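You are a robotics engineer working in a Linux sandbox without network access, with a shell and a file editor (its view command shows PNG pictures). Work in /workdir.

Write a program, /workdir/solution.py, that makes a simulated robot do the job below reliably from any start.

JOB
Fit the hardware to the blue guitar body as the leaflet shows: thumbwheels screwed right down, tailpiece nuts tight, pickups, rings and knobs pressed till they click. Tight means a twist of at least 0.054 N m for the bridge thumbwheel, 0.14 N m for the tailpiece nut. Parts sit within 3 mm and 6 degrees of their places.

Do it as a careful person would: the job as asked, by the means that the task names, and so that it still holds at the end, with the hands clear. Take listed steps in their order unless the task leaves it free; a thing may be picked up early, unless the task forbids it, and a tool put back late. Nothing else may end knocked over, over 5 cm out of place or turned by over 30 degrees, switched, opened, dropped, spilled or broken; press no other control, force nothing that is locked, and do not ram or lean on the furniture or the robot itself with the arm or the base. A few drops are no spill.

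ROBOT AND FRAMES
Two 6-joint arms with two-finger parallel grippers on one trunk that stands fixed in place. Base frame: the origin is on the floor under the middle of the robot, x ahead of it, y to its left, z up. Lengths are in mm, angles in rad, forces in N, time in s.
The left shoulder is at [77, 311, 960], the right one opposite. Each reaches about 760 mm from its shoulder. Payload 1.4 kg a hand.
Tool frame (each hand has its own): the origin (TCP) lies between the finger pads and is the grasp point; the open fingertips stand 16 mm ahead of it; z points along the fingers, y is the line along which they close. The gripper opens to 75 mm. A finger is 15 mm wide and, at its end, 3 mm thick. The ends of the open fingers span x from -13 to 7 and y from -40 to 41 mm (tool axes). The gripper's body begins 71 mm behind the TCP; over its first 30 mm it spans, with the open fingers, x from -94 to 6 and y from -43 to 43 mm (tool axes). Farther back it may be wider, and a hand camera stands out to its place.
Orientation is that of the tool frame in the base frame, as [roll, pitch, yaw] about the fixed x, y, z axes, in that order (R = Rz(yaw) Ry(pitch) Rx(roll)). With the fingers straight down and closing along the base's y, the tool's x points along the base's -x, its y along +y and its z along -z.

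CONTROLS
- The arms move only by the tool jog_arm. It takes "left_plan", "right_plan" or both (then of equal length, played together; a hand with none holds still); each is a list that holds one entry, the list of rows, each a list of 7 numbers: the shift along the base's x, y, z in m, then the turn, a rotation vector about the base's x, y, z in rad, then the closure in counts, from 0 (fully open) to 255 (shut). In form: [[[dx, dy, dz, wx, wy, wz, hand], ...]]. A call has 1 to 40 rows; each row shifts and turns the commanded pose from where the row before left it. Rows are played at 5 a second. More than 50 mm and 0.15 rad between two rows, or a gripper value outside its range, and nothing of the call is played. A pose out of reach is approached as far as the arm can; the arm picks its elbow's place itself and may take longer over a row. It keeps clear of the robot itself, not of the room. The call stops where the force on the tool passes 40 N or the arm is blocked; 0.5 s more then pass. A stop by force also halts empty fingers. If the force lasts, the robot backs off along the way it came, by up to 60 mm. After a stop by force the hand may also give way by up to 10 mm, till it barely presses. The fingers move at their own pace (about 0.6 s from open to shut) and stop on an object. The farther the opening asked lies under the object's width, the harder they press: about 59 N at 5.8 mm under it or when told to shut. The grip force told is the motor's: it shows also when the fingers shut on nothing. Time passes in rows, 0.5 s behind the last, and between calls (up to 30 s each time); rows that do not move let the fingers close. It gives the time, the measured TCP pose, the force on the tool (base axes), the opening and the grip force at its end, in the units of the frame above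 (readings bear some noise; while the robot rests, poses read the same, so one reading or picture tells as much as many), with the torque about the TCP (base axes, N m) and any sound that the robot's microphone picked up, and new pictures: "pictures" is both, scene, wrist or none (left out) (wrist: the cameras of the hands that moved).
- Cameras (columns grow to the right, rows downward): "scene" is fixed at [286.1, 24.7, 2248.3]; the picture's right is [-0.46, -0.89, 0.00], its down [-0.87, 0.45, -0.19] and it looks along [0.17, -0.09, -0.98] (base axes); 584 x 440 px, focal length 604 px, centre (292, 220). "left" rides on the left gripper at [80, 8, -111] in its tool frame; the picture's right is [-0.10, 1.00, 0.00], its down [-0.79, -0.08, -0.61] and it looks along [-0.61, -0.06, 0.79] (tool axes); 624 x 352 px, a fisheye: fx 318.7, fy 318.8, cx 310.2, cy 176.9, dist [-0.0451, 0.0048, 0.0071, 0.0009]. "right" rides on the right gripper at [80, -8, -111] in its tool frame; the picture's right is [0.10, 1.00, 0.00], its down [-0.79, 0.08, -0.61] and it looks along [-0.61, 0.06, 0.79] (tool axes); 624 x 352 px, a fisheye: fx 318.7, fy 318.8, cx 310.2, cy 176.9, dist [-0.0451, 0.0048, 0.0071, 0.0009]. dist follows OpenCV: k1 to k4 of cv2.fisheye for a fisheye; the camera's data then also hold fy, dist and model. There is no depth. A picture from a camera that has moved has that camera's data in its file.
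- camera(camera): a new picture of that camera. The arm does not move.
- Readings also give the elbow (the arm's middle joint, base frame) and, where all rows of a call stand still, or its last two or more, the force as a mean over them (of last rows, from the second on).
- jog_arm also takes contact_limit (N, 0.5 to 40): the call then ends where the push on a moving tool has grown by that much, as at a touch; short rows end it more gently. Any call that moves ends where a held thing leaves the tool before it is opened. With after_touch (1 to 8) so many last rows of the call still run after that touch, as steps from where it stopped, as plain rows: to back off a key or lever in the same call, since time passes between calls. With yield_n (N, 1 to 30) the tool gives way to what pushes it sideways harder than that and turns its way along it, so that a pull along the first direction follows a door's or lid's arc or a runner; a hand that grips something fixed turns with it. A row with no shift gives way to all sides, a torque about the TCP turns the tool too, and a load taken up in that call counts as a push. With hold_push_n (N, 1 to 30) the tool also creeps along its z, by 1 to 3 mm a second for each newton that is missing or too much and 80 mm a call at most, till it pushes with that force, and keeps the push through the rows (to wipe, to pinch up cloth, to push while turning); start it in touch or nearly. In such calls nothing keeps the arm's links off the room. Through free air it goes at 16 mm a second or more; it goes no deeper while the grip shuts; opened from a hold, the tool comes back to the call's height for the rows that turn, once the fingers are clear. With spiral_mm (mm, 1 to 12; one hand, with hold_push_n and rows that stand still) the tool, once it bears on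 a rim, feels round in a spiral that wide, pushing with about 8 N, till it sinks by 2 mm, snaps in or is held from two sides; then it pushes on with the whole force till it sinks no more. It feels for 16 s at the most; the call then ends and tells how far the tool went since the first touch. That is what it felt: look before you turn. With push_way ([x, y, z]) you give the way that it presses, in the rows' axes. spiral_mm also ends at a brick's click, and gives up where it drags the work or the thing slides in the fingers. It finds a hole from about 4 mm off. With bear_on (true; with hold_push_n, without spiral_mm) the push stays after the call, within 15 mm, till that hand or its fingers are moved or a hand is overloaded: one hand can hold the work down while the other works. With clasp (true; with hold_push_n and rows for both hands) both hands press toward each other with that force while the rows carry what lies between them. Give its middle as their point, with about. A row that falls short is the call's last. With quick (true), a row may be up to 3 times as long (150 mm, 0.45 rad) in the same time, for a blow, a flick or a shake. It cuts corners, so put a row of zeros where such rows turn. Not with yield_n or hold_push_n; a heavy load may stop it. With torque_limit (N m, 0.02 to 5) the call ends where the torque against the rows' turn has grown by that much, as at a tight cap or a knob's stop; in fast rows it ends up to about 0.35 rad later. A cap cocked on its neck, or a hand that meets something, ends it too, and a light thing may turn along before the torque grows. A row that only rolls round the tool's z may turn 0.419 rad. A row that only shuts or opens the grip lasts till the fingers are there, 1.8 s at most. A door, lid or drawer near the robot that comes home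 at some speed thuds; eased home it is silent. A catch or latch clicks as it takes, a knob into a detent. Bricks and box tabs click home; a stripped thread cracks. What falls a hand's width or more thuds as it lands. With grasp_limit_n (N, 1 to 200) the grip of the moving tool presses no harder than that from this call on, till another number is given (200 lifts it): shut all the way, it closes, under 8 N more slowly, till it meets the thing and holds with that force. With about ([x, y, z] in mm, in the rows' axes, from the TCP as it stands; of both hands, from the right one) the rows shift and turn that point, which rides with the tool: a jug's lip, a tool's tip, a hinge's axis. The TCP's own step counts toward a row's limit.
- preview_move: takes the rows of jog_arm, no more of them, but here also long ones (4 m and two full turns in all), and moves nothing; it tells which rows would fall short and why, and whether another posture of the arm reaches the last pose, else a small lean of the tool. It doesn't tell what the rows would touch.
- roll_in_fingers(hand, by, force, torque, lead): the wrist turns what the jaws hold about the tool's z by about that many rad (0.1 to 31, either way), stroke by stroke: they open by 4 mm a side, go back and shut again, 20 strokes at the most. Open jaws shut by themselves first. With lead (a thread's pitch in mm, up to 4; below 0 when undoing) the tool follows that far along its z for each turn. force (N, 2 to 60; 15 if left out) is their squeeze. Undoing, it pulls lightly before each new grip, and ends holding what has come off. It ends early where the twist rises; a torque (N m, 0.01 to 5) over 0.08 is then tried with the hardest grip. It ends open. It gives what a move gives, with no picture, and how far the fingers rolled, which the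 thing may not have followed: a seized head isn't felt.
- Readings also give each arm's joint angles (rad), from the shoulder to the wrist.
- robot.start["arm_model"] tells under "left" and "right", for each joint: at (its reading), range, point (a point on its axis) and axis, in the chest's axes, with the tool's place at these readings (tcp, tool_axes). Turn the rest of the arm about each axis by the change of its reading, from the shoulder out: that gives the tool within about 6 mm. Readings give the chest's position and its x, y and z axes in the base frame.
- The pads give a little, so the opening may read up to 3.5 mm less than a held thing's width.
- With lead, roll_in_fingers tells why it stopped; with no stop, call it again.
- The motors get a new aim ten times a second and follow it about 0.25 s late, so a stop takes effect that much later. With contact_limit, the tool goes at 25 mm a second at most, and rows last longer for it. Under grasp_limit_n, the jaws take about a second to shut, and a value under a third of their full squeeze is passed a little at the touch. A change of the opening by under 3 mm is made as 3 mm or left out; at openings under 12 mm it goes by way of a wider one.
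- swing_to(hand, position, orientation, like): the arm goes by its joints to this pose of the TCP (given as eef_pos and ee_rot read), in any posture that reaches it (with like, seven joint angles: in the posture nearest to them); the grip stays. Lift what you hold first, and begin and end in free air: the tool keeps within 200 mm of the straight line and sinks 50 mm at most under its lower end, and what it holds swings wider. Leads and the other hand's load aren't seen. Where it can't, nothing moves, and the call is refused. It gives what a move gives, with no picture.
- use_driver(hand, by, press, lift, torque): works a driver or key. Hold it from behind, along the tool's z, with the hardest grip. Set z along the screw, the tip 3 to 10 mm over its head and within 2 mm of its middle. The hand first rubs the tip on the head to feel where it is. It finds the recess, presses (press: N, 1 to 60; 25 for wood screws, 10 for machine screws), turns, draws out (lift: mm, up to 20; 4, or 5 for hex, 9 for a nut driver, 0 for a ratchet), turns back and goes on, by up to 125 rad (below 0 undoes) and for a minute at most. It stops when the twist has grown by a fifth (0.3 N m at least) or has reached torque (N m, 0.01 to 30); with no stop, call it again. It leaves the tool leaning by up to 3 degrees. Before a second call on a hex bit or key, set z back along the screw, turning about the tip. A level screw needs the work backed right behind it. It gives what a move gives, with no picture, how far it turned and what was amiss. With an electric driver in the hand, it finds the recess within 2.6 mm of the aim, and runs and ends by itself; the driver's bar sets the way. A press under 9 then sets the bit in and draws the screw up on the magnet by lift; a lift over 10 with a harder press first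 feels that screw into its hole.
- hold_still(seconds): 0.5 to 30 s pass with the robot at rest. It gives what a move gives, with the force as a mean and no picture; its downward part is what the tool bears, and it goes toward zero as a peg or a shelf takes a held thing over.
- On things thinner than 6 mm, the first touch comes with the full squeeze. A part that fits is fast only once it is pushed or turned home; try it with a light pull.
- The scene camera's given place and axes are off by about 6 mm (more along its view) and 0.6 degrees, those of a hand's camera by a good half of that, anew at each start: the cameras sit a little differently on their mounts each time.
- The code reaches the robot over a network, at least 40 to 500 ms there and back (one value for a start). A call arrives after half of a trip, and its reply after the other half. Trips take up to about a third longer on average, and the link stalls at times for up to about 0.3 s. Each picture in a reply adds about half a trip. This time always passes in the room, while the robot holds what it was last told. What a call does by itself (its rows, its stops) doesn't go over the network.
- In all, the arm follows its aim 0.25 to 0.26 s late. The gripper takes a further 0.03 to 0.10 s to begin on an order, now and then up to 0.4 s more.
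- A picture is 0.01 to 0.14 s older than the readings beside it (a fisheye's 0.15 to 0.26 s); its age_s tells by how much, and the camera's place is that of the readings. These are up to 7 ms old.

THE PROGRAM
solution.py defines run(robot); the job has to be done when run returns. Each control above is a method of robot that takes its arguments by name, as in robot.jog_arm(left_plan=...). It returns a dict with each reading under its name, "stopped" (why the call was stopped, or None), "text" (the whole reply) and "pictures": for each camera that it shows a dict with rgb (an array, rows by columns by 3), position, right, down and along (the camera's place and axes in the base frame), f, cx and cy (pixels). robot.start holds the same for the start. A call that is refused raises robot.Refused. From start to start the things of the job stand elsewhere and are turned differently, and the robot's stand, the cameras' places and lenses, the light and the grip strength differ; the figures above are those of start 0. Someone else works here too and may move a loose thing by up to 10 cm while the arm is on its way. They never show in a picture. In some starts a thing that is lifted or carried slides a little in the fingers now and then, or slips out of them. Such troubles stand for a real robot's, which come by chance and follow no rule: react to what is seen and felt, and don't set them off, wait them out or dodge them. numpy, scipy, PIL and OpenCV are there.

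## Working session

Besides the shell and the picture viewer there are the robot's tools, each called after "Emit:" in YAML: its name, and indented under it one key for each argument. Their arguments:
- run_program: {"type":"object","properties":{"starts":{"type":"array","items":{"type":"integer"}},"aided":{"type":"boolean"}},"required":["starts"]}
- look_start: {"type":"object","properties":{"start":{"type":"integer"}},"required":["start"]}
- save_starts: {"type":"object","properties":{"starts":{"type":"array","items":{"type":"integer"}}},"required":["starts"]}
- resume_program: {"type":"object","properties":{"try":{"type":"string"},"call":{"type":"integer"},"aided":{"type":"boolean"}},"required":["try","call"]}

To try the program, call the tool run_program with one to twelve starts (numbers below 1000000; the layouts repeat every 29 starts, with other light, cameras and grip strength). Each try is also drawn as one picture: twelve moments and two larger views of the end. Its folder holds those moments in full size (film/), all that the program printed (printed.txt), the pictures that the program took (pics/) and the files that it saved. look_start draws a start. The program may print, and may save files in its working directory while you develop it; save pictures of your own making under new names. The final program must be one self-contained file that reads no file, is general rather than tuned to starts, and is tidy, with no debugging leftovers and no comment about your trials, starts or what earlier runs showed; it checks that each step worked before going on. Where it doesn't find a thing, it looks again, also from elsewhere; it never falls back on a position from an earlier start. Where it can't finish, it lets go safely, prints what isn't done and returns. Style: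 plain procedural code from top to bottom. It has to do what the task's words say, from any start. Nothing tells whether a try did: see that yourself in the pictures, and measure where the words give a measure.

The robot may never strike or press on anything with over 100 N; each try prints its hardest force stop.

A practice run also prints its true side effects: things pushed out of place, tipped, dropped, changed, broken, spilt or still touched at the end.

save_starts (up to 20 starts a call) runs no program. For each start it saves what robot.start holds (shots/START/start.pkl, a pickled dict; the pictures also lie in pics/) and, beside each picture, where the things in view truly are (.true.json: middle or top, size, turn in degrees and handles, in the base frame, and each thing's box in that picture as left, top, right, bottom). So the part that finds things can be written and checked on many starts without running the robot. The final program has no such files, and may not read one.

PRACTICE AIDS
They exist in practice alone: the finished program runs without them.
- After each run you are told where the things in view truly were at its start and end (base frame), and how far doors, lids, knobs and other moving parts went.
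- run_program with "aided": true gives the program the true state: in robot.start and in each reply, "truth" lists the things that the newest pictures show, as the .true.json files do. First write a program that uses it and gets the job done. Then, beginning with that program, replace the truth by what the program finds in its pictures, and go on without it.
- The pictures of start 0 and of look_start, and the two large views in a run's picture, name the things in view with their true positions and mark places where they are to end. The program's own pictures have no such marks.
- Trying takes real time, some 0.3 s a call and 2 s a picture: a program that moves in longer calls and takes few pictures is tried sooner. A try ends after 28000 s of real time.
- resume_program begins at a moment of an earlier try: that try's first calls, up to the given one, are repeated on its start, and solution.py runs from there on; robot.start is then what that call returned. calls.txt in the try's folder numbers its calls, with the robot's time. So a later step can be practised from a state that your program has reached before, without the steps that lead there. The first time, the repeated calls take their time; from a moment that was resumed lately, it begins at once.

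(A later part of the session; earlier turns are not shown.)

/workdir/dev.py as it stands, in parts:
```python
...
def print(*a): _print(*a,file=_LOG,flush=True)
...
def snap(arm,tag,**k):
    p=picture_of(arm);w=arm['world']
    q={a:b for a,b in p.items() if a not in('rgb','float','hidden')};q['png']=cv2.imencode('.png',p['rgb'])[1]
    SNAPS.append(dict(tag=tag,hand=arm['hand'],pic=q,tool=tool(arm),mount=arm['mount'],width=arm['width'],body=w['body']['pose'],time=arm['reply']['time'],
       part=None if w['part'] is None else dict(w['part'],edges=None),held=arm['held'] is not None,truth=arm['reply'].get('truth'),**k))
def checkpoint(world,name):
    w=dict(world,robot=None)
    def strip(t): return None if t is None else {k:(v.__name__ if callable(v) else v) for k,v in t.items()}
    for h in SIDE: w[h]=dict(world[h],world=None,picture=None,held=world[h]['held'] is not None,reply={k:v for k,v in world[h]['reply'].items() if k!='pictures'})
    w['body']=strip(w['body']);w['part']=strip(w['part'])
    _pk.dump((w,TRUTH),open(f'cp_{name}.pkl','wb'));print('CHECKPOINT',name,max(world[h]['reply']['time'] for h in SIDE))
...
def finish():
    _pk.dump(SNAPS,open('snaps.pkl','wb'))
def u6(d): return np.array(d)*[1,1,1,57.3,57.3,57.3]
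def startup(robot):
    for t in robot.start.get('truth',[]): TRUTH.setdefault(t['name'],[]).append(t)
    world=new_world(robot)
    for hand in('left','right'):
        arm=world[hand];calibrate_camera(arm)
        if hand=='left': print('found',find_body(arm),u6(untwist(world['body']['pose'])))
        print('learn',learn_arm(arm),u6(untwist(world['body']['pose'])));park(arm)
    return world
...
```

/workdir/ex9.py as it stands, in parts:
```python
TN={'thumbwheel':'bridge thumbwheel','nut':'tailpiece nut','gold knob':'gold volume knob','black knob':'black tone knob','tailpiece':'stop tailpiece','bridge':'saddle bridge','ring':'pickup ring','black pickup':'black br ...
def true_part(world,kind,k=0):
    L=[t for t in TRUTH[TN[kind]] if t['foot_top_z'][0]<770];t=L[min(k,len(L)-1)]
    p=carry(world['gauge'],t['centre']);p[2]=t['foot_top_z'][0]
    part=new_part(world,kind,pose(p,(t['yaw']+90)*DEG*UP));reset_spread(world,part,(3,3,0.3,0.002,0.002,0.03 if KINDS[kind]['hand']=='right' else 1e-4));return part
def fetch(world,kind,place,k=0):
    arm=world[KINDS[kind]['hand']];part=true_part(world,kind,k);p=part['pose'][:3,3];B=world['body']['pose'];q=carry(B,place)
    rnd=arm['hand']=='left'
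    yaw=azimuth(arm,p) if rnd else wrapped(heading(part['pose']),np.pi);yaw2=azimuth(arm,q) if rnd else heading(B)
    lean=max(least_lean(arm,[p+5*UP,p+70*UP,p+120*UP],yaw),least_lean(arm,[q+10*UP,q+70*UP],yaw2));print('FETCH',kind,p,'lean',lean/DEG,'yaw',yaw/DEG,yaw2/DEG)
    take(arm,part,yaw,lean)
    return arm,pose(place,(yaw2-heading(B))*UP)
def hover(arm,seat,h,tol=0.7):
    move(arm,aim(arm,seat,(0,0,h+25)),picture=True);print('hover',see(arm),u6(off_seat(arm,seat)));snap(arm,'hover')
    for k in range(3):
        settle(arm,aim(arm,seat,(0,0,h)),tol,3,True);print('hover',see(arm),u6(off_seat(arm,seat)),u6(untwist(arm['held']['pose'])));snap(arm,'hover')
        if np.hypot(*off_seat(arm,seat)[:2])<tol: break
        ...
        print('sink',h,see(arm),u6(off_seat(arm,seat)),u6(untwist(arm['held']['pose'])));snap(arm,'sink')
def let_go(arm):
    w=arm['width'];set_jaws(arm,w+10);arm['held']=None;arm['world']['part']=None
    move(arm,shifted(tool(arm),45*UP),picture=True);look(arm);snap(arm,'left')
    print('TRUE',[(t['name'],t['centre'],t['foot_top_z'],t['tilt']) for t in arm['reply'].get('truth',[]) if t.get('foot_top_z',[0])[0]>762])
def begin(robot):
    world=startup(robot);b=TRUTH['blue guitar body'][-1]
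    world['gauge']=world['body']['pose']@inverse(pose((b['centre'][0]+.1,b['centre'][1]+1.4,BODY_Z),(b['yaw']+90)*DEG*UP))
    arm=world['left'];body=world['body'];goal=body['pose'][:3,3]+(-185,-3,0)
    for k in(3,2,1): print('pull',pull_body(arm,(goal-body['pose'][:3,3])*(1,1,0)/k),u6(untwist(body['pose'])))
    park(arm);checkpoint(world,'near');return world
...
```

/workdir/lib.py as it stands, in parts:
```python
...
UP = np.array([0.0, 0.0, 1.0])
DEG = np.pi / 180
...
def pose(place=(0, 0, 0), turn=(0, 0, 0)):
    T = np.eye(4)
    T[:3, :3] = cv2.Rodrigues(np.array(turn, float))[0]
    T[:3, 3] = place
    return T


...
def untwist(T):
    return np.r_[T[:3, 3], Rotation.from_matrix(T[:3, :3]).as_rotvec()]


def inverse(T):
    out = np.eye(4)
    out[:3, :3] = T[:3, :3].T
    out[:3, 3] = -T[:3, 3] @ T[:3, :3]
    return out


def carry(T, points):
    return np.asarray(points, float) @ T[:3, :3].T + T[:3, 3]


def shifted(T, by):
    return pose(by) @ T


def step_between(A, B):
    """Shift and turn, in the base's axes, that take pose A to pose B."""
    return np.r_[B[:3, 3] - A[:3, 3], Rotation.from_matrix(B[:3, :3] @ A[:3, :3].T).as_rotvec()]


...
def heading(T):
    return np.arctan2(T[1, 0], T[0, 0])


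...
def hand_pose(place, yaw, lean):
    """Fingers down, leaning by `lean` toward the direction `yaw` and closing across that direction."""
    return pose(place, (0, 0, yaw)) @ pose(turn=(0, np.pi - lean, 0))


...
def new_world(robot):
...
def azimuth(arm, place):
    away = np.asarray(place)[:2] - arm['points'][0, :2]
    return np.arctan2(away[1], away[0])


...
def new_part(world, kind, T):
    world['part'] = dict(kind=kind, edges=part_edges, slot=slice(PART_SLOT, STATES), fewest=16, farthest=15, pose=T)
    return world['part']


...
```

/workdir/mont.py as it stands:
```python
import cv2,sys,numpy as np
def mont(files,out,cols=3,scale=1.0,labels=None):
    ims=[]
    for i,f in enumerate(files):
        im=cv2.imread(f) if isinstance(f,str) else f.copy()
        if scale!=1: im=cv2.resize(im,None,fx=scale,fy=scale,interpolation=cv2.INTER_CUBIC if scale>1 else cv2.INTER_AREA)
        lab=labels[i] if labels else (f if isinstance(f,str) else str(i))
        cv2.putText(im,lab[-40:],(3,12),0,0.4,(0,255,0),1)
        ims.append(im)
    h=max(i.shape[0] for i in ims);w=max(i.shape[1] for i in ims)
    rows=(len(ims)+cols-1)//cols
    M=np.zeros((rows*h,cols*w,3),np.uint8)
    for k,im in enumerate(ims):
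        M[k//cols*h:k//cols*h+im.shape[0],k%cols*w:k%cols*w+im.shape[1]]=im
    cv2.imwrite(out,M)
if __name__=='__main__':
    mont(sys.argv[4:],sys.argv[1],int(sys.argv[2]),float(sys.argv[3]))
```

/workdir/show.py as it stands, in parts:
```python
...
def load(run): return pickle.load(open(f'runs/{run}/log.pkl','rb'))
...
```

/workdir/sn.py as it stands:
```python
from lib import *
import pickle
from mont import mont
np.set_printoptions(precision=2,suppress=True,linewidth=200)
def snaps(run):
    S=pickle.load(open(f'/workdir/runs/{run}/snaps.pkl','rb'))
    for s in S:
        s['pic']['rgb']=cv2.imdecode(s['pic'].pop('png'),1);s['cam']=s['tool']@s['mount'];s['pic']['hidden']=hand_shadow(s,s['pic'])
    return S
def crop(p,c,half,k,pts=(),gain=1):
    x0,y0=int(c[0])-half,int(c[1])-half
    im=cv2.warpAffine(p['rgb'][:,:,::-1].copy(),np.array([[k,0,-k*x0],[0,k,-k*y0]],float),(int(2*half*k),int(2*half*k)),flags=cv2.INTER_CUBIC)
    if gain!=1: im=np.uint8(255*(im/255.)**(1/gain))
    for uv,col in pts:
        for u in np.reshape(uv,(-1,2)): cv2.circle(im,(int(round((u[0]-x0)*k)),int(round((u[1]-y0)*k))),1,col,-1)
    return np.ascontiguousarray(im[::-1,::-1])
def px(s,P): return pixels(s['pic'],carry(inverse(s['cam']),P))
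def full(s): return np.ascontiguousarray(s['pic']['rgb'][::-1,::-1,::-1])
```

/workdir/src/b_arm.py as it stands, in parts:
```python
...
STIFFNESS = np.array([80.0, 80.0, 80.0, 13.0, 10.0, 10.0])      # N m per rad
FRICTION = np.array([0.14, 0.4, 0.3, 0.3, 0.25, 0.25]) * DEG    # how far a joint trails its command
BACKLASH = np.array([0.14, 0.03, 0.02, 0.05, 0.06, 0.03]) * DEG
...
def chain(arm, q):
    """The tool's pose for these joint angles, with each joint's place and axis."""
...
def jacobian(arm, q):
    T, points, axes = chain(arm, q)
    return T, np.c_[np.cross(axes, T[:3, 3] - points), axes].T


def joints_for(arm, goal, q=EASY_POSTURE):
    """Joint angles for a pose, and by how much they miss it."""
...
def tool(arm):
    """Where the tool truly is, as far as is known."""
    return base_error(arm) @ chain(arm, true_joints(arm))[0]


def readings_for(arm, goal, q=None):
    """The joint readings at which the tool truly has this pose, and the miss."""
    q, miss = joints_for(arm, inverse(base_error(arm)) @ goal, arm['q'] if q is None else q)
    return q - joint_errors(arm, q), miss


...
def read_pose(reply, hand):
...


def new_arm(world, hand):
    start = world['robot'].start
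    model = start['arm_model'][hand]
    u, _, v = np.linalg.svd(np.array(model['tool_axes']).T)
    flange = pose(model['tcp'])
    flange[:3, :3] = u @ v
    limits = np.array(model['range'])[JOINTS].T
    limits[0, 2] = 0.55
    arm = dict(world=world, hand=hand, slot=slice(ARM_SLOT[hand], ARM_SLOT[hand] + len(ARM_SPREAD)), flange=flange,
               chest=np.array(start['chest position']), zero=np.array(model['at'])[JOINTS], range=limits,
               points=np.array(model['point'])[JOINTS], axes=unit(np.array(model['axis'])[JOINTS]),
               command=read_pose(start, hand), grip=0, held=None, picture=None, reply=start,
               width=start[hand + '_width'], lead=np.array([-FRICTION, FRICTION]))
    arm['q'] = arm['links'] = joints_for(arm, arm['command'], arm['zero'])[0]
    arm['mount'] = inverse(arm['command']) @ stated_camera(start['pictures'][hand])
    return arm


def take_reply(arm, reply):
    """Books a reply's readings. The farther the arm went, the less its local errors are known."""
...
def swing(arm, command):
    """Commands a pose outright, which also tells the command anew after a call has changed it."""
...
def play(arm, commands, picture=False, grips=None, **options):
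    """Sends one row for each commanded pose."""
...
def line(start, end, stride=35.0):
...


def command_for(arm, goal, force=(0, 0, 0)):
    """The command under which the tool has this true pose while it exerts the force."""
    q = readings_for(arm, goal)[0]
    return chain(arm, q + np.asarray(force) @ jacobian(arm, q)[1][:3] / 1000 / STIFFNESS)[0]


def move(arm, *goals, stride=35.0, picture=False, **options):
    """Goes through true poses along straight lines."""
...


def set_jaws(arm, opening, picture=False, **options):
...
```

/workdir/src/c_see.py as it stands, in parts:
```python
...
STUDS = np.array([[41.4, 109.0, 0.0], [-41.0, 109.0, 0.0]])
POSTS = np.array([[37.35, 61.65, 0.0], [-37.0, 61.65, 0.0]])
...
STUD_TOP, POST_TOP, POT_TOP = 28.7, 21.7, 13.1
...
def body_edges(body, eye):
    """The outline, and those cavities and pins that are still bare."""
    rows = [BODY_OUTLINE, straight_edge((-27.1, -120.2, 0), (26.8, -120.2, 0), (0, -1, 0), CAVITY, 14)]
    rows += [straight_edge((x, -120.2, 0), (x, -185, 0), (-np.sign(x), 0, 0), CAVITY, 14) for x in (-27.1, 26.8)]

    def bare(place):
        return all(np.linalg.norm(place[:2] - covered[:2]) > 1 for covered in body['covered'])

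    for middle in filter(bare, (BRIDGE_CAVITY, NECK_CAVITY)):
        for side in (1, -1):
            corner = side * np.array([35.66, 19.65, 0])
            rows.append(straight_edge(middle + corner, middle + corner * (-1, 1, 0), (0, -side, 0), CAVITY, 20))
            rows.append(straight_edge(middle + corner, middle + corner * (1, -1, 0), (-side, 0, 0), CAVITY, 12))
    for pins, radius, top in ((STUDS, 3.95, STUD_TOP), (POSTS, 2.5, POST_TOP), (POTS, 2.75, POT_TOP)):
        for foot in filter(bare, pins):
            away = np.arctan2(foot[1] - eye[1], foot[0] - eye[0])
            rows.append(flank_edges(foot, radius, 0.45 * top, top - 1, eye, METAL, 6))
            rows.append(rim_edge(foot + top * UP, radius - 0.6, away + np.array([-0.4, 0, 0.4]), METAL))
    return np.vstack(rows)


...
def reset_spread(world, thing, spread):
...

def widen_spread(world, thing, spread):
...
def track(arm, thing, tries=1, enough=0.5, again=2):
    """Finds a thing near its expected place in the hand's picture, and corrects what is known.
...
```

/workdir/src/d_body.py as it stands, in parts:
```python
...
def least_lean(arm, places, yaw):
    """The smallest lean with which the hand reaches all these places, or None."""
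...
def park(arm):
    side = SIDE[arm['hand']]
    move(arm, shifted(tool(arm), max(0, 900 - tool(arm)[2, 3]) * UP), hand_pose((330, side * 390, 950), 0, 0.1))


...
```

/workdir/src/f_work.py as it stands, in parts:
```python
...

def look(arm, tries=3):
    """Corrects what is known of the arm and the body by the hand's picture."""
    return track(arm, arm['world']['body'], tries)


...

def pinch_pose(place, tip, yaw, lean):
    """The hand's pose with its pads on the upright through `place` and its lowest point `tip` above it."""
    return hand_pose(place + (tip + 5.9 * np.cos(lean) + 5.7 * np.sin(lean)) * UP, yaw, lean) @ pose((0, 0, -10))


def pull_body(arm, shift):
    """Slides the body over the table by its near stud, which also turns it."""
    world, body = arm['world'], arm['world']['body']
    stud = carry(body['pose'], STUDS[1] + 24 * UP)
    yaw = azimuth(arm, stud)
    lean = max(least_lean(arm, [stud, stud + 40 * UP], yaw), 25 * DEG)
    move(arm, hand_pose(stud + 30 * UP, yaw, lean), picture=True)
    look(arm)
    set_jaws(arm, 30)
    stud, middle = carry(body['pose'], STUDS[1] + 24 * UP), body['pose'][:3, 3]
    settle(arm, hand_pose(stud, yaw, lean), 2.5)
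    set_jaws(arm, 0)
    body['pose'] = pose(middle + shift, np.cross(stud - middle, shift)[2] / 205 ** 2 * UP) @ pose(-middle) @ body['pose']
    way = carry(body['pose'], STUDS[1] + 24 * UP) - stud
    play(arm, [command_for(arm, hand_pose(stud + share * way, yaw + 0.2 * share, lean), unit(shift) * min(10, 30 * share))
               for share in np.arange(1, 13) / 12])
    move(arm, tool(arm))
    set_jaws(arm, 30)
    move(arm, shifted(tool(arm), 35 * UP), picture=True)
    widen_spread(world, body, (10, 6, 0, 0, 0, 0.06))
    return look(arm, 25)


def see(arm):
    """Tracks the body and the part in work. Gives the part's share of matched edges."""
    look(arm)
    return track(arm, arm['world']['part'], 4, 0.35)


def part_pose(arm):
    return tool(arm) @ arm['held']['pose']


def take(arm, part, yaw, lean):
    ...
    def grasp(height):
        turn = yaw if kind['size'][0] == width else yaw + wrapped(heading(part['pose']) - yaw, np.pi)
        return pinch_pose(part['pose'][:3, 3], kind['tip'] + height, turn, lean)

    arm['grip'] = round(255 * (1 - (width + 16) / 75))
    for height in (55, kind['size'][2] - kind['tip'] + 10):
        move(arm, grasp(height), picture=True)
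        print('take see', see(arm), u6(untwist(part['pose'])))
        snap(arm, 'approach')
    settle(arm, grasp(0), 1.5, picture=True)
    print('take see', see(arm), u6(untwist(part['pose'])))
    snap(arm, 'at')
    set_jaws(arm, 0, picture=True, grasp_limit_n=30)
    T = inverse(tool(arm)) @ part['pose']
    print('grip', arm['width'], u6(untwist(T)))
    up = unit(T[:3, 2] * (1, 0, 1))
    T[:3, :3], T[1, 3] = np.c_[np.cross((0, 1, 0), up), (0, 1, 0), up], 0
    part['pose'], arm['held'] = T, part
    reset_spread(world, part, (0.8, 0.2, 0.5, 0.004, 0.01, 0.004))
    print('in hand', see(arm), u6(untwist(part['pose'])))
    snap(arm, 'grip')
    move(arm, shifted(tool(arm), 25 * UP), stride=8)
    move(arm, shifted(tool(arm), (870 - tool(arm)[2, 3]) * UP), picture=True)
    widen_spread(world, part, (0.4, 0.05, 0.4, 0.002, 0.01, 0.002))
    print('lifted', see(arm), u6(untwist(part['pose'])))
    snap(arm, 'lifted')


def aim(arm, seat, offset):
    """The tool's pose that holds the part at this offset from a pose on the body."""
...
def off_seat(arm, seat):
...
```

Emit:
run_program:
  starts: [3,9]

```text
start 3: the program ran to its end; ended at 268 s after 192 calls; force stops 0; side effects: none; picture: runs/018_start3/film.png
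truly, at the start (base frame, mm): saddle bridge middle [452.0, -333.0, 753.0], turned -90.0 degrees; stop tailpiece middle [452.0, -253.0, 753.0], turned -90.0 degrees; silver neck pickup middle [668.0, -334.0, 760.0], turned -90.0 degrees; pickup ring middle [563.0, -333.0, 750.0], turned -90.0 degrees; black bridge pickup middle [668.0, -254.0, 760.0], turned -90.0 degrees; pickup ring middle [563.0, -253.0, 750.0], turned -90.0 degrees; bridge thumbwheel middle [633.0, 426.0, 756.0], turned -90.0 degrees; tailpiece nut middle [497.0, 517.0, 747.0], turned 59.0 degrees; gold volume knob middle [473.0, 447.0, 754.0], turned -56.0 degrees; black tone knob middle [439.0, 507.0, 748.0], turned 22.0 degrees; bridge thumbwheel middle [633.0, 350.0, 756.0], turned -90.0 degrees; tailpiece nut middle [569.0, 336.0, 753.0], turned -91.0 degrees; gold volume knob middle [510.0, 360.0, 754.0], turned -22.0 degrees; black tone knob middle [383.0, 344.0, 754.0], turned 10.0 degrees; hand microphone middle [233.0, 519.0, 774.0], turned 94.0 degrees; pick dish middle [30.0, 520.0, 765.0], turned 90.0 degrees
truly, at the end (base frame, mm): saddle bridge middle [452.0, -333.0, 753.0], turned -90.0 degrees; stop tailpiece middle [452.0, -253.0, 753.0], turned -90.0 degrees; silver neck pickup middle [668.0, -334.0, 760.0], turned -90.0 degrees; pickup ring middle [563.0, -333.0, 750.0], turned -90.0 degrees; black bridge pickup middle [668.0, -254.0, 760.0], turned -90.0 degrees; pickup ring middle [563.0, -253.0, 750.0], turned -90.0 degrees; bridge thumbwheel middle [633.0, 426.0, 756.0], turned -90.0 degrees; tailpiece nut middle [497.0, 517.0, 747.0], turned 59.0 degrees; gold volume knob middle [473.0, 447.0, 754.0], turned -56.0 degrees; black tone knob middle [439.0, 507.0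, 748.0], turned 22.0 degrees; bridge thumbwheel middle [633.0, 350.0, 756.0], turned -90.0 degrees; tailpiece nut middle [569.0, 336.0, 753.0], turned -91.0 degrees; gold volume knob middle [510.0, 360.0, 754.0], turned -22.0 degrees; black tone knob middle [383.0, 344.0, 754.0], turned 10.0 degrees; hand microphone middle [233.0, 519.0, 774.0], turned 94.0 degrees; knob tray middle [528.0, 388.0, 749.0], turned -90.0 degrees

start 9: the program ran to its end; ended at 5 s after 3 calls; force stops 0; side effects: none; picture: runs/018_start9/film.png
truly, at the start (base frame, mm): saddle bridge middle [369.0, -382.0, 753.0], turned -90.0 degrees; stop tailpiece middle [370.0, -302.0, 753.0], turned -90.0 degrees; silver neck pickup middle [585.0, -383.0, 760.0], turned -90.0 degrees; pickup ring middle [480.0, -382.0, 750.0], turned -90.0 degrees; black bridge pickup middle [586.0, -303.0, 760.0], turned -90.0 degrees; pickup ring middle [481.0, -302.0, 750.0], turned -90.0 degrees; bridge thumbwheel middle [583.0, 376.0, 756.0], turned -90.0 degrees; tailpiece nut middle [535.0, 465.0, 747.0], turned 55.0 degrees; gold volume knob middle [464.0, 459.0, 748.0], turned 132.0 degrees; black tone knob middle [409.0, 458.0, 748.0], turned -81.0 degrees; bridge thumbwheel middle [583.0, 300.0, 756.0], turned -90.0 degrees; tailpiece nut middle [547.0, 303.0, 753.0], turned 170.0 degrees; gold volume knob middle [443.0, 300.0, 754.0], turned -90.0 degrees; black tone knob middle [349.0, 299.0, 754.0], turned -148.0 degrees; hand microphone middle [184.0, 469.0, 774.0], turned 94.0 degrees; cassette winder crank middle [190.0, 684.0, 792.0], turned to -0.0 degrees (shut 0.0, open 360.0)
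truly, at the end (base frame, mm): saddle bridge middle [369.0, -382.0, 753.0], turned -90.0 degrees; stop tailpiece middle [370.0, -302.0, 753.0], turned -90.0 degrees; silver neck pickup middle [585.0, -383.0, 760.0], turned -90.0 degrees; pickup ring middle [480.0, -382.0, 750.0], turned -90.0 degrees; black bridge pickup middle [586.0, -303.0, 760.0], turned -90.0 degrees; pickup ring middle [481.0, -302.0, 750.0], turned -90.0 degrees; bridge thumbwheel middle [583.0, 376.0, 756.0], turned -90.0 degrees; tailpiece nut middle [535.0, 465.0, 747.0], turned 55.0 degrees; gold volume knob middle [464.0, 459.0, 748.0], turned 132.0 degrees; black tone knob middle [409.0, 458.0, 748.0], turned -81.0 degrees; bridge thumbwheel middle [583.0, 300.0, 756.0], turned -90.0 degrees; tailpiece nut middle [547.0, 303.0, 753.0], turned 170.0 degrees; gold volume knob middle [443.0, 300.0, 754.0], turned -90.0 degrees; black tone knob middle [349.0, 299.0, 754.0], turned -148.0 degrees; blue guitar body middle [610.0, 0.0, 777.0], turned -90.0 degrees; knob tray middle [478.0, 338.0, 749.0], turned -90.0 degrees
truly, parts that move: cassette winder crank turns from 0 (shut) to 360 (open) degrees: -0 at the start, -0 to -0 on the way, -0 at the end
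Traceback (most recent call last):
  File "solution.py", line 869, in run
    arm=world[hand];T=hand_pose(p,azimuth(arm,p),lean);move(arm,T);swing(arm,T);q0=joints_for(arm,T,arm['q'])[0]
                                                                   ~~~~~^^^^^^^
  File "solution.py", line 246, in swing
    reply = arm['world']['robot'].swing_to(hand=arm['hand'], position=command[:3, 3].tolist(), orientation=angles.tolist(),
Refused: it found no way there; nothing moved
```

```bash
cd /workdir; cat > fr.py <<'E'
import pickle,numpy as np,cv2
im=np.full((4*260,6*260,3),255,np.uint8)
for run,col in(('018_start3',(0,0,255)),('018_start9',(255,0,0))):
    for g,n,l0,d,m in pickle.load(open(f'runs/{run}/fr.pkl','rb')):
        for j in range(6):
            cv2.circle(im,(int(j*260+130+d[j]*57.3*90),int(g*260+130-m[j]*57.3*90)),2,col,-1 if n==1 else 1)
for g in range(4):
    for j in range(6):
        x,y=j*260+130,g*260+130
        cv2.line(im,(x-120,y+120),(x+120,y-120),(180,180,180));cv2.line(im,(x,y-120),(x,y+120),(180,180,180))
        for t in(-90,-45,45,90): cv2.line(im,(x+t,y-6),(x+t,y+6),(0,0,0))
cv2.imwrite('v/a.png',im)
E
python3 fr.py; grep '>>' runs/018_start3/log.txt | head -5
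```

```text
(no output)
```

View /workdir/v/a.png

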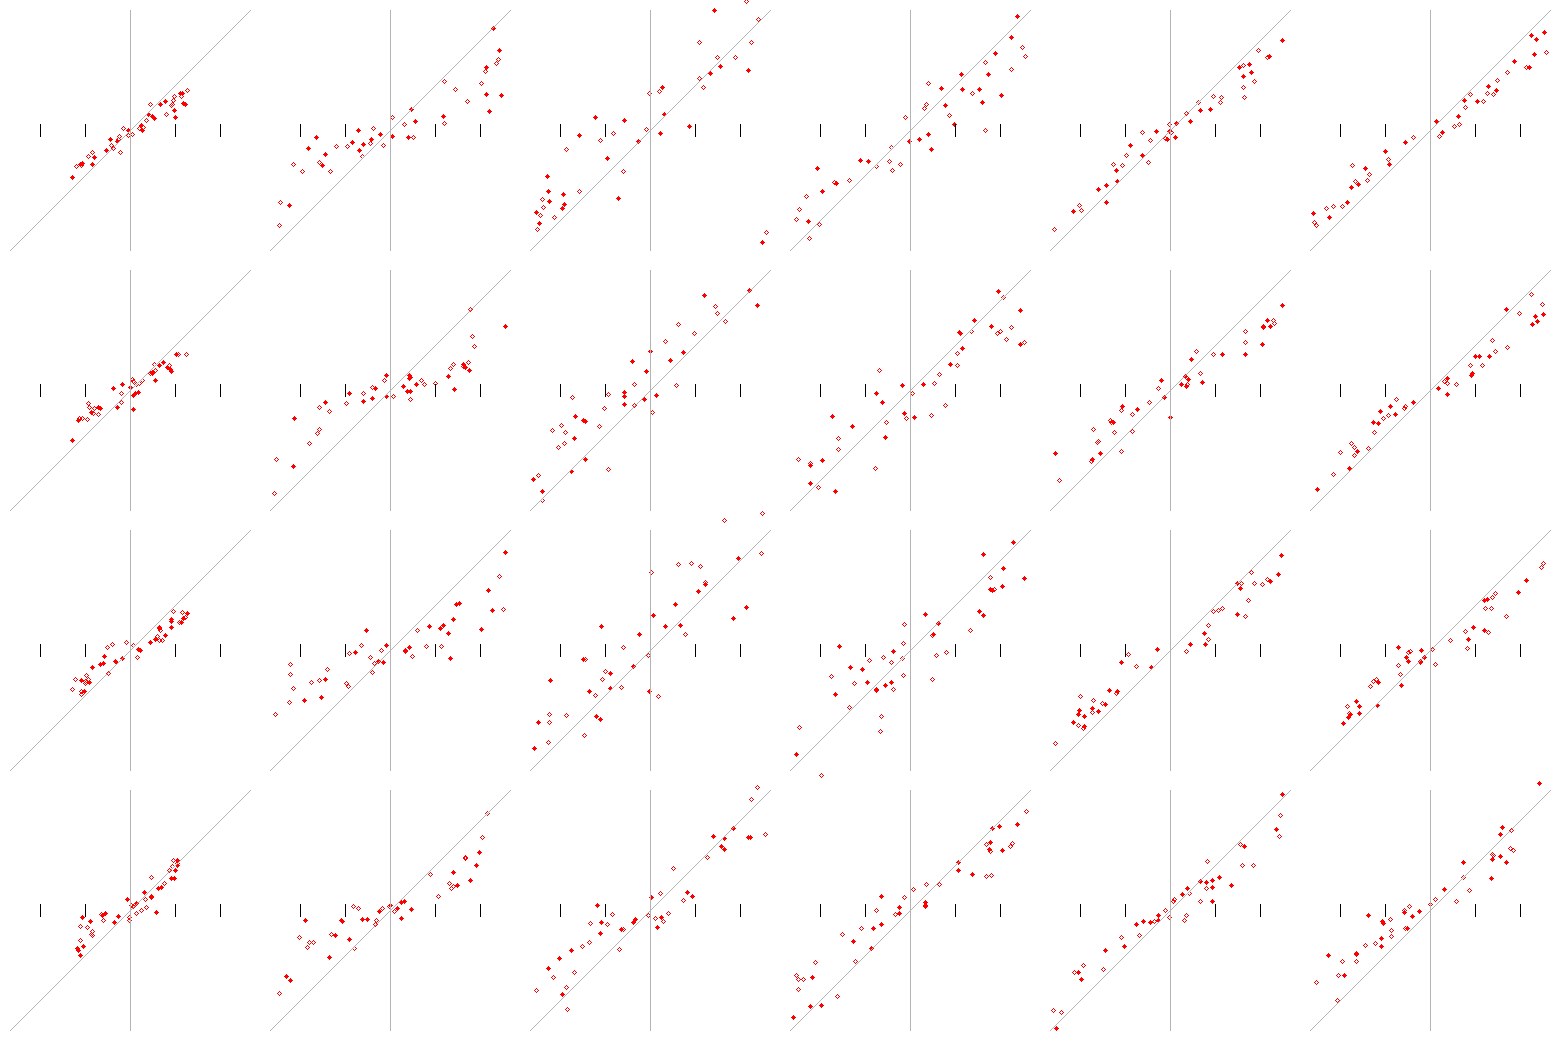

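```bash
cd /workdir; cat > fr2.py <<'E'
from sn import *
class R: pass
R.start=pickle.load(open('shots/3/start.pkl','rb'));W=new_world(R)
D=pickle.load(open('runs/018_start3/fr.pkl','rb'))
from scipy.optimize import least_squares
d=np.array([x[3] for x in D])/DEG;m=np.array([x[4] for x in D])/DEG;l0=np.array([x[2] for x in D])/DEG;n=np.array([x[1] for x in D]);g=np.array([x[0] for x in D])
P=[]
for j in range(6):
    f=lambda p:d[:,j]-p[0]*np.tanh(d[:,j]/p[1])+p[2]*(d[:,j]-l0[:,j])+p[3]*l0[:,j]
    r=least_squares(lambda p:f(p)-m[:,j],[.3,.4,0,0]);P.append(f(r.x));print(j,r.x,np.std(r.fun))
res=m-np.array(P).T;print(np.corrcoef(res.T))
for k,(hand,p,lean) in enumerate((('left',(430,0,880),0.3),('left',(600,320,860),0.52),('right',(430,100,880),0.5),('left',(380,200,880),0.0))):
    arm=W[hand];az=azimuth(arm,p);q=joints_for(arm,hand_pose(p,az,lean))[0];J=jacobian(arm,q)[1];Rz=pose(turn=az*UP)[:3,:3]
    print(k,'res',np.std(res[g==k]*DEG@J[:3].T@Rz,0),'raw',np.std((m-d)[g==k]*DEG@J[:3].T@Rz,0),'mean',np.mean((m-d)[g==k],0));print(Rz.T@J[:3]*DEG)
for k in range(29):
    st=pickle.load(open(f'shots/{k}/start.pkl','rb'));print(k,st['left_eef_pos'],st['right_eef_pos'],end=' | ' if k%2==0 else '\n')
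E
python3 fr2.py
```

```text
0 [ 0.03  0.03 -0.28 -0.4 ] 0.08482639839576285
1 [114.57   5.55  19.94  20.05] 0.154939009018863
2 [105.21   8.39  12.29  12.13] 0.2820029723266998
3 [ 0.07  0.48 -0.2  -0.1 ] 0.228156585626024
4 [ 0.13  0.31 -0.11 -0.24] 0.12017231807745753
5 [ 0.15  0.24 -0.09 -0.13] 0.1238551585229649
[[ 1.   -0.04  0.04 -0.09  0.32  0.25]
 [-0.04  1.   -0.66  0.6  -0.18 -0.03]
 [ 0.04 -0.66  1.   -0.78  0.16  0.03]
 [-0.09  0.6  -0.78  1.   -0.15  0.05]
 [ 0.32 -0.18  0.16 -0.15  1.    0.27]
 [ 0.25 -0.03  0.03  0.05  0.27  1.  ]]
0 res [0.87 0.53 1.  ] raw [1.38 1.12 3.15] mean [-0.05 -0.02  0.19 -0.08 -0.05 -0.03]
[[ 0.   -1.4  -4.81 -4.23 -0.   -0.  ]
 [-8.31 -0.   -0.   -0.    2.9  -0.77]
 [ 0.   -7.96 -4.87 -0.5  -0.   -0.  ]]
1 res [0.78 0.73 1.28] raw [1.16 1.48 3.54] mean [ 0.01 -0.06  0.21 -0.09 -0.03 -0.04]
[[ 0.   -1.75 -4.91 -4.02 -0.   -0.  ]
 [-9.43 -0.   -0.   -0.    2.9  -0.77]
 [ 0.   -9.08 -5.73 -1.42 -0.   -0.  ]]
2 res [0.77 0.67 1.22] raw [1.25 1.74 3.82] mean [-0.02 -0.    0.15 -0.04  0.   -0.03]
[[-0.   -1.4  -4.46 -4.05  0.   -0.  ]
 [ 9.51 -0.   -0.   -0.   -2.9   0.77]
 [ 0.   -9.16 -5.72 -1.34  0.   -0.  ]]
3 res [0.82 0.58 0.72] raw [1.47 1.13 2.  ] mean [ 0.05  0.04  0.06  0.03 -0.02  0.13]
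[[ 0.   -1.4  -5.51 -4.19 -0.   -0.  ]
 [-5.85 -0.   -0.   -0.    2.9  -0.77]
 [ 0.   -5.5  -3.43  0.77 -0.    0.  ]]
0 [258.6, 463.7, 1016.2] [263.0, -458.3, 1019.7] | 1 [332.6, 211.8, 972.9] [262.6, -72.9, 972.9]
2 [223.3, 505.6, 972.7] [292.3, -413.7, 969.5] | 3 [225.0, 504.7, 971.8] [291.0, -416.3, 970.1]
4 [224.3, 496.6, 1031.8] [290.8, -418.8, 971.7] | 5 [200.1, 524.7, 972.9] [305.4, -390.2, 970.2]
6 [242.9, 488.6, 972.1] [279.4, -436.7, 970.4] | 7 [243.2, 487.5, 972.2] [263.2, -69.6, 1018.9]
8 [269.9, 447.9, 970.0] [252.2, -475.2, 972.0] | 9 [238.1, 488.7, 973.0] [319.7, -96.2, 972.6]
10 [258.2, 469.1, 972.6] [265.3, -456.1, 970.3] | 11 [224.8, 501.4, 972.2] [260.8, -78.6, 1012.3]
12 [223.8, 508.9, 972.3] [267.8, -53.5, 973.2] | 13 [261.7, 466.1, 971.3] [262.4, -458.9, 1002.5]
14 [261.5, 465.7, 971.1] [296.5, -151.9, 1018.5] | 15 [237.6, 488.5, 972.5] [263.2, -76.5, 1010.1]
16 [232.9, 492.1, 971.5] [286.4, -429.2, 970.5] | 17 [261.2, 467.5, 1002.6] [301.2, -142.6, 973.0]
18 [307.3, 125.8, 995.0] [294.4, -157.5, 972.9] | 19 [260.8, 467.2, 971.8] [303.2, -140.6, 1005.6]
20 [225.4, 505.2, 972.0] [291.5, -417.3, 971.0] | 21 [303.6, 141.0, 972.6] [279.0, -437.3, 971.3]
22 [331.8, 214.4, 972.7] [295.1, -412.1, 970.9] | 23 [277.3, 442.0, 971.9] [328.3, -218.4, 972.9]
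24 [228.5, 500.4, 971.3] [289.7, -421.5, 970.6] | 25 [257.7, 464.7, 1013.0] [264.4, -457.6, 997.6]
26 [224.0, 505.0, 1013.5] [320.0, -92.7, 970.7] | 27 [259.0, 471.7, 972.5] [265.6, -457.1, 971.9]
28 [275.3, 448.9, 973.9] [335.0, -208.8, 973.1] | 
```

```bash
cd /workdir; python3 - <<'E'
s=open('src/b_arm.py').read()
s=s.replace("FRICTION = np.array([0.14, 0.4, 0.3, 0.3, 0.25, 0.25]) * DEG ","FRICTION = np.array([0.15, 0.5, 0.15, 0.2, 0.2, 0.2]) * DEG  ")
s=s.replace("lead=np.array([-FRICTION, FRICTION]))","trim=np.zeros(6))")
s=s.replace('''    return chain(arm, q + np.asarray(force) @ jacobian(arm, q)[1][:3] / 1000 / STIFFNESS)[0]
''','''    return chain(arm, q + np.asarray(force) @ jacobian(arm, q)[1][:3] / 1000 / STIFFNESS)[0]
''')
s=s.replace('''    reply = arm['world']['robot'].swing_to(hand=arm['hand'], position=command[:3, 3].tolist(), orientation=angles.tolist(),
                                           like=list(arm['reply'][arm['hand'] + '_joint angles']))
    arm['command'] = command
    return take_reply(arm, reply)
''','''    robot, like = arm['world']['robot'], list(arm['reply'][arm['hand'] + '_joint angles'])
    arm['command'] = command
    try:
        take_reply(arm, robot.swing_to(hand=arm['hand'], position=command[:3, 3].tolist(), orientation=angles.tolist(), like=like))
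    except robot.Refused as refusal:
        print('swing refused', refusal)
''')
open('src/b_arm.py','w').write(s)
s=open('src/c_see.py').read()
s=s.replace("(POSTS, 2.5, POST_TOP)","(POSTS, 2.1, POST_TOP)")
open('src/c_see.py','w').write(s)
s=open('src/d_body.py').read()
s=s.replace('''    move(arm, shifted(tool(arm), max(0, 900 - tool(arm)[2, 3]) * UP), hand_pose((330, side * 390, 950), 0, 0.1))
''','''    move(arm, shifted(tool(arm), max(0, 880 - tool(arm)[2, 3]) * UP), hand_pose((330, side * 390, 950), 0, 0.1))
    swing(arm, arm['command'])
''')
open('src/d_body.py','w').write(s)
s=open('dev.py').read()
s=s.replace("    world=new_world(robot)\n","    world=new_world(robot);park(world['right']);park(world['left'])\n")
open('dev.py','w').write(s)
s=open('src/f_work.py').read()
a=s.index("def look(");b=s.index("def pinch_pose")
s=s[:a]+'''def seek(arm, thing, spreads, enough):
    """Tracks a thing, allowing in turn for ever larger moves of it. Gives the share of matched edges."""
    world = arm['world']
    for spread, tries in spreads:
        known = world['spread'].copy()
        widen_spread(world, thing, spread)
        share = track(arm, thing, tries, enough)
        if share:
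            return share
        world['spread'] = known
    return 0


def look(arm, doubt=0.1):
    """Corrects what is known of the arm and the body by the hand's picture."""
    spreads = [(np.array([1, 1, 0, 0, 0, 0.006]) * mm, tries) for mm, tries in ((doubt, 4), (doubt + 3, 10), (doubt + 10, 25))]
    return seek(arm, arm['world']['body'], spreads, 0.62)


def lead_of(arm):
    return joints_for(arm, arm['command'], arm['q'])[0] - arm['q']


def glide(arm, goal, stride=12.0, picture=False, trim=0):
    """Goes to a true pose, with each joint's command led ahead by what its friction holds back."""
    q = readings_for(arm, goal)[0]
    commands = line(arm['command'], chain(arm, q + trim + FRICTION * np.tanh((q - arm['q']) / (0.4 * DEG)))[0], stride)
    play(arm, commands + commands[-1:] * picture, picture)
    return q - arm['q']


def settle(arm, goal, tolerance=(1.0, 1.0, 1.5), tries=8):
    """Glides to a true pose till the miss forward, sideways and upward is within the tolerance."""
    trim = np.zeros(6)
    for attempt in range(tries):
        trim += 0.5 * (attempt > 0) * glide(arm, goal, trim=trim)
        miss = step_between(tool(arm), goal)[:3] @ pose(turn=heading(goal) * UP)[:3, :3]
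        print('      settle', miss)
        if (np.abs(miss) < tolerance).all():
            return True
    return False


'''+s[b:]
s=s.replace("settle(arm, hand_pose(stud, yaw, lean), 2.5)","settle(arm, hand_pose(stud, yaw, lean), (2.5, 2.5, 2))")
s=s.replace('''    widen_spread(world, body, (10, 6, 0, 0, 0, 0.06))
    return look(arm, 25)''','''    return look(arm, 8)''')
s=s.replace("    world, body = arm['world'], arm['world']['body']\n    stud =","    body = arm['world']['body']\n    stud =")
a=s.index("def see(");b=s.index("def part_pose")
s=s[:a]+'''def see(arm, slip=0.2):
    """Tracks the body and the part in work. Gives the part's share of matched edges."""
    look(arm)
    part = arm['world']['part']
    free = np.array([1, 0.05, 1, 0.002, 0.04, 0.002]) if arm['held'] else np.array([1, 1, 0, 0, 0, 0.01])
    return seek(arm, part, [(free * slip, 4), (free * (slip + 3), 16)], 0.42)


'''+s[b:]
s=s.replace('''    settle(arm, grasp(0), 1.5, picture=True)
''','''    settle(arm, grasp(0), (1.5, 1.2, 1.2))
''')
s=s.replace('''    widen_spread(world, part, (0.4, 0.05, 0.4, 0.002, 0.01, 0.002))
    print('lifted', see(arm), u6''','''    print('lifted', see(arm, 0.6), u6''')
s+='''

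def report(arm, seat, tag, slip=0.2):
    share = see(arm, slip)
    off = off_seat(arm, seat)
    print(tag, round(share, 2), u6(off), u6(untwist(arm['held']['pose'])))
    snap(arm, tag)
    return off


def thread_on(arm, seat, top):
    """Sets the held part over the pins or into the hole whose rim is `top` over its seat."""
    move(arm, aim(arm, seat, (0, 0, top + 22)), picture=True)
    report(arm, seat, 'over', 1)
    glide(arm, aim(arm, seat, (0, 0, top + 7)), picture=True)
    report(arm, seat, 'near')
    for x, y in ((0, 0), (-1, 0), (1, 0), (-2, 0), (0, 0.7), (0, -0.7), (2, 0), (-3, 0), (-1.5, 0.7), (-1.5, -0.7), (-4, 0), (3, 0)):
        settle(arm, aim(arm, seat, (x - 0.5, y, top + 5)), (1.0, 0.6, 2.0))
        print('before', u6(off_seat(arm, seat)))
        commands = line(arm['command'], shifted(arm['command'], -16 * UP), 3)
        play(arm, commands + commands[-1:], True)
        if report(arm, seat, 'peck')[2] < top - 2.2:
            return True
        glide(arm, aim(arm, seat, (x, y, top + 9)))
    return False
'''
open('src/f_work.py','w').write(s)
E
python3 - <<'E'
s=open('/workdir/ex8.py').read()
a=s.index("def hover(");b=s.index("def let_go")
s=s[:a]+'''def lower(arm,seat,h):
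    for k in range(2):
        c=command_for(arm,aim(arm,seat,(0,0,h-4*k)));play(arm,line(arm['command'],c,4)+[c],True);report(arm,seat,'down')
'''+s[b:]
s=s.replace("p=carry(world['gauge'],t['centre']);","p=carry(world['gauge'],t['centre']);").replace("(3,3,0.3,","(4,4,0.3,")
open('/workdir/ex8.py','w').write(s)
E
cat ex8.py > ex9.py; cat >> ex9.py <<'E'
def on_pin(arm,kind,place,h):
    world=arm['world'];part=new_part(world,kind,world['body']['pose']@pose(place+h*UP));reset_spread(world,part,(0.3,0.3,1.5,0.01,0.01,1e-4))
    look(arm);sh=track(arm,part,6,0.3);print('on pin',round(sh,2),u6(untwist(inverse(world['body']['pose']@pose(place))@part['pose'])));snap(arm,'pin');h=(inverse(world['body']['pose'])@part['pose'])[2,3];world['part']=None
    t=[(t['centre'],t['yaw'],t['foot_top_z']) for t in arm['reply'].get('truth',[]) if t['name']==TN[kind] and t['centre'][2]>780];print('   true',t)
    return h
def run(robot):
    try:
        world=begin(robot)
        arm,seat=fetch(world,'tailpiece',STUDS.mean(0))
        if thread_on(arm,seat,STUD_TOP): lower(arm,seat,2);let_go(arm);world['body']['covered']+=[]
        park(arm);arm['held']=None
        for k in(1,0):
            arm,seat=fetch(world,'thumbwheel',POSTS[k],k)
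            if not thread_on(arm,seat,POST_TOP): return
            lower(arm,seat,5);let_go(arm);checkpoint(world,'wheel%d'%k)
            p=carry(world['body']['pose'],POSTS[k]);az=azimuth(arm,p)
            lean=max(least_lean(arm,[p+15*UP],az+s) for s in(-0.9,0.9));print('screw lean',lean/DEG)
            move(arm,pinch_pose(p,30,az,lean),picture=True);h=on_pin(arm,'thumbwheel',POSTS[k],6)
            p=carry(world['body']['pose'],POSTS[k])
            if k==1 and lean==0:
                settle(arm,pinch_pose(p,h+0.5,az,0));on_pin(arm,'thumbwheel',POSTS[k],h)
                for n in range(6):
                    r=take_reply(arm,robot.roll_in_fingers(hand='left',by=6.28,force=10,lead=0.8));play(arm,[arm['command']],True,[round(255*(1-32/75))]);h=on_pin(arm,'thumbwheel',POSTS[k],h)
                    if r['stopped']: break
                swing(arm,read_pose(arm['reply'],'left'))
            else:
                arm['grip']=round(255*(1-32/75));move(arm,pinch_pose(p,30,az+0.9,lean))
                for n in range(16):
                    p=carry(world['body']['pose'],POSTS[k]);tip=max(h+0.5,2.5)
                    settle(arm,pinch_pose(p,tip,az+0.9,lean),(1.5,1.5,1.2));set_jaws(arm,0,grasp_limit_n=10)
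                    play(arm,[command_for(arm,pinch_pose(p,tip-0.3*u,az+0.9-1.8*u,lean)) for u in np.arange(1,16)/15])
                    print('STROKE',n,u6(step_between(tool(arm),pinch_pose(p,tip-0.3,az-0.9,lean))),arm['reply']['left_moment'])
                    set_jaws(arm,32);play(arm,[command_for(arm,pinch_pose(p,tip,az-0.9+1.8*u,lean)) for u in np.r_[1:16,15]/15],True);h=on_pin(arm,'thumbwheel',POSTS[k],h)
            move(arm,shifted(tool(arm),60*UP));checkpoint(world,'screwed%d'%k)
        park(arm)
    except Exception: _tb.print_exc();print(_tb.format_exc())
    finally: finish()
E
python3 build.py ex9.py
```

```text
(no output)
```

Emit:
run_program:
  starts: [24,9]
  aided: true

```text
start 24: the program ran to its end; ended at 551 s after 299 calls; force stops 0; side effects: none; picture: runs/019_start24/film.png
truly, at the start (base frame, mm): saddle bridge middle [439.0, -326.0, 753.0], turned -90.0 degrees; stop tailpiece middle [440.0, -246.0, 753.0], turned -90.0 degrees; silver neck pickup middle [655.0, -328.0, 760.0], turned -90.0 degrees; pickup ring middle [550.0, -327.0, 750.0], turned -90.0 degrees; black bridge pickup middle [648.0, -259.0, 760.0], turned 83.0 degrees; pickup ring middle [551.0, -247.0, 750.0], turned -90.0 degrees; bridge thumbwheel middle [633.0, 426.0, 756.0], turned -90.0 degrees; tailpiece nut middle [537.0, 461.0, 753.0], turned 109.0 degrees; gold volume knob middle [500.0, 509.0, 748.0], turned 150.0 degrees; black tone knob middle [446.0, 446.0, 754.0], turned 179.0 degrees; bridge thumbwheel middle [633.0, 350.0, 756.0], turned -90.0 degrees; tailpiece nut middle [555.0, 314.0, 753.0], turned -58.0 degrees; gold volume knob middle [494.0, 332.0, 754.0], turned -162.0 degrees; black tone knob middle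 [403.0, 336.0, 754.0], turned -30.0 degrees; hand microphone middle [234.0, 519.0, 774.0], turned 94.0 degrees; pick dish middle [30.0, 520.0, 765.0], turned 90.0 degrees
truly, at the end (base frame, mm): saddle bridge middle [439.0, -326.0, 753.0], turned -90.0 degrees; stop tailpiece middle [440.0, 149.0, 796.0], turned -60.0 degrees; silver neck pickup middle [655.0, -328.0, 760.0], turned -90.0 degrees; pickup ring middle [550.0, -327.0, 750.0], turned -90.0 degrees; black bridge pickup middle [648.0, -259.0, 760.0], turned 83.0 degrees; pickup ring middle [551.0, -247.0, 750.0], turned -90.0 degrees; bridge thumbwheel middle [632.0, 427.0, 756.0], turned -90.0 degrees; tailpiece nut middle [536.0, 462.0, 753.0], turned 109.0 degrees; gold volume knob middle [500.0, 509.0, 748.0], turned 150.0 degrees; black tone knob middle [445.0, 447.0, 754.0], turned 179.0 degrees; bridge thumbwheel middle [432.0, 88.0, 793.0], turned 125.0 degrees; tailpiece nut middle [554.0, 315.0, 753.0], turned -58.0 degrees; gold volume knob middle [493.0, 333.0, 754.0], turned -162.0 degrees; black tone knob middle [402.0, 337.0, 754.0], turned -30.0 degrees; knob tray middle [527.0, 389.0, 749.0], turned -90.0 degrees; pickup tray middle [543.0, -287.0, 746.0], turned -90.0 degrees

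start 9: the program ran to its end; ended at 370 s after 226 calls; force stops 0; side effects: none; picture: runs/019_start9/film.png
truly, at the start (base frame, mm): saddle bridge middle [369.0, -382.0, 753.0], turned -90.0 degrees; stop tailpiece middle [370.0, -302.0, 753.0], turned -90.0 degrees; silver neck pickup middle [585.0, -383.0, 760.0], turned -90.0 degrees; pickup ring middle [480.0, -382.0, 750.0], turned -90.0 degrees; black bridge pickup middle [586.0, -303.0, 760.0], turned -90.0 degrees; pickup ring middle [481.0, -302.0, 750.0], turned -90.0 degrees; bridge thumbwheel middle [583.0, 376.0, 756.0], turned -90.0 degrees; tailpiece nut middle [535.0, 465.0, 747.0], turned 55.0 degrees; gold volume knob middle [464.0, 459.0, 748.0], turned 132.0 degrees; black tone knob middle [409.0, 458.0, 748.0], turned -81.0 degrees; bridge thumbwheel middle [583.0, 300.0, 756.0], turned -90.0 degrees; tailpiece nut middle [547.0, 303.0, 753.0], turned 170.0 degrees; gold volume knob middle [443.0, 300.0, 754.0], turned -90.0 degrees; black tone knob middle [349.0, 299.0, 754.0], turned -148.0 degrees; hand microphone middle [184.0, 469.0, 774.0], turned 94.0 degrees; cassette winder crank middle [190.0, 684.0, 792.0], turned to -0.0 degrees (shut 0.0, open 360.0)
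truly, at the end (base frame, mm): saddle bridge middle [369.0, -382.0, 753.0], turned -90.0 degrees; stop tailpiece middle [385.0, 97.0, 796.0], turned -61.0 degrees; silver neck pickup middle [585.0, -383.0, 760.0], turned -90.0 degrees; pickup ring middle [480.0, -382.0, 750.0], turned -90.0 degrees; black bridge pickup middle [586.0, -303.0, 760.0], turned -90.0 degrees; pickup ring middle [481.0, -302.0, 750.0], turned -90.0 degrees; tailpiece nut middle [535.0, 465.0, 747.0], turned 55.0 degrees; gold volume knob middle [464.0, 459.0, 748.0], turned 132.0 degrees; black tone knob middle [409.0, 458.0, 748.0], turned -81.0 degrees; bridge thumbwheel middle [376.0, 37.0, 793.0], turned 129.0 degrees; tailpiece nut middle [547.0, 305.0, 753.0], turned 165.0 degrees; gold volume knob middle [438.0, 302.0, 754.0], turned -90.0 degrees; black tone knob middle [344.0, 300.0, 754.0], turned -148.0 degrees; blue guitar body middle [440.0, 0.0, 777.0], turned -60.0 degrees; pickup tray middle [473.0, -342.0, 746.0], turned -90.0 degrees; knob tray middle [473.0, 340.0, 749.0], turned -90.0 degrees
truly, parts that move: cassette winder crank turns from 0 (shut) to 360 (open) degrees: -0 at the start, -0 to -0 on the way, -0 at the end
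```

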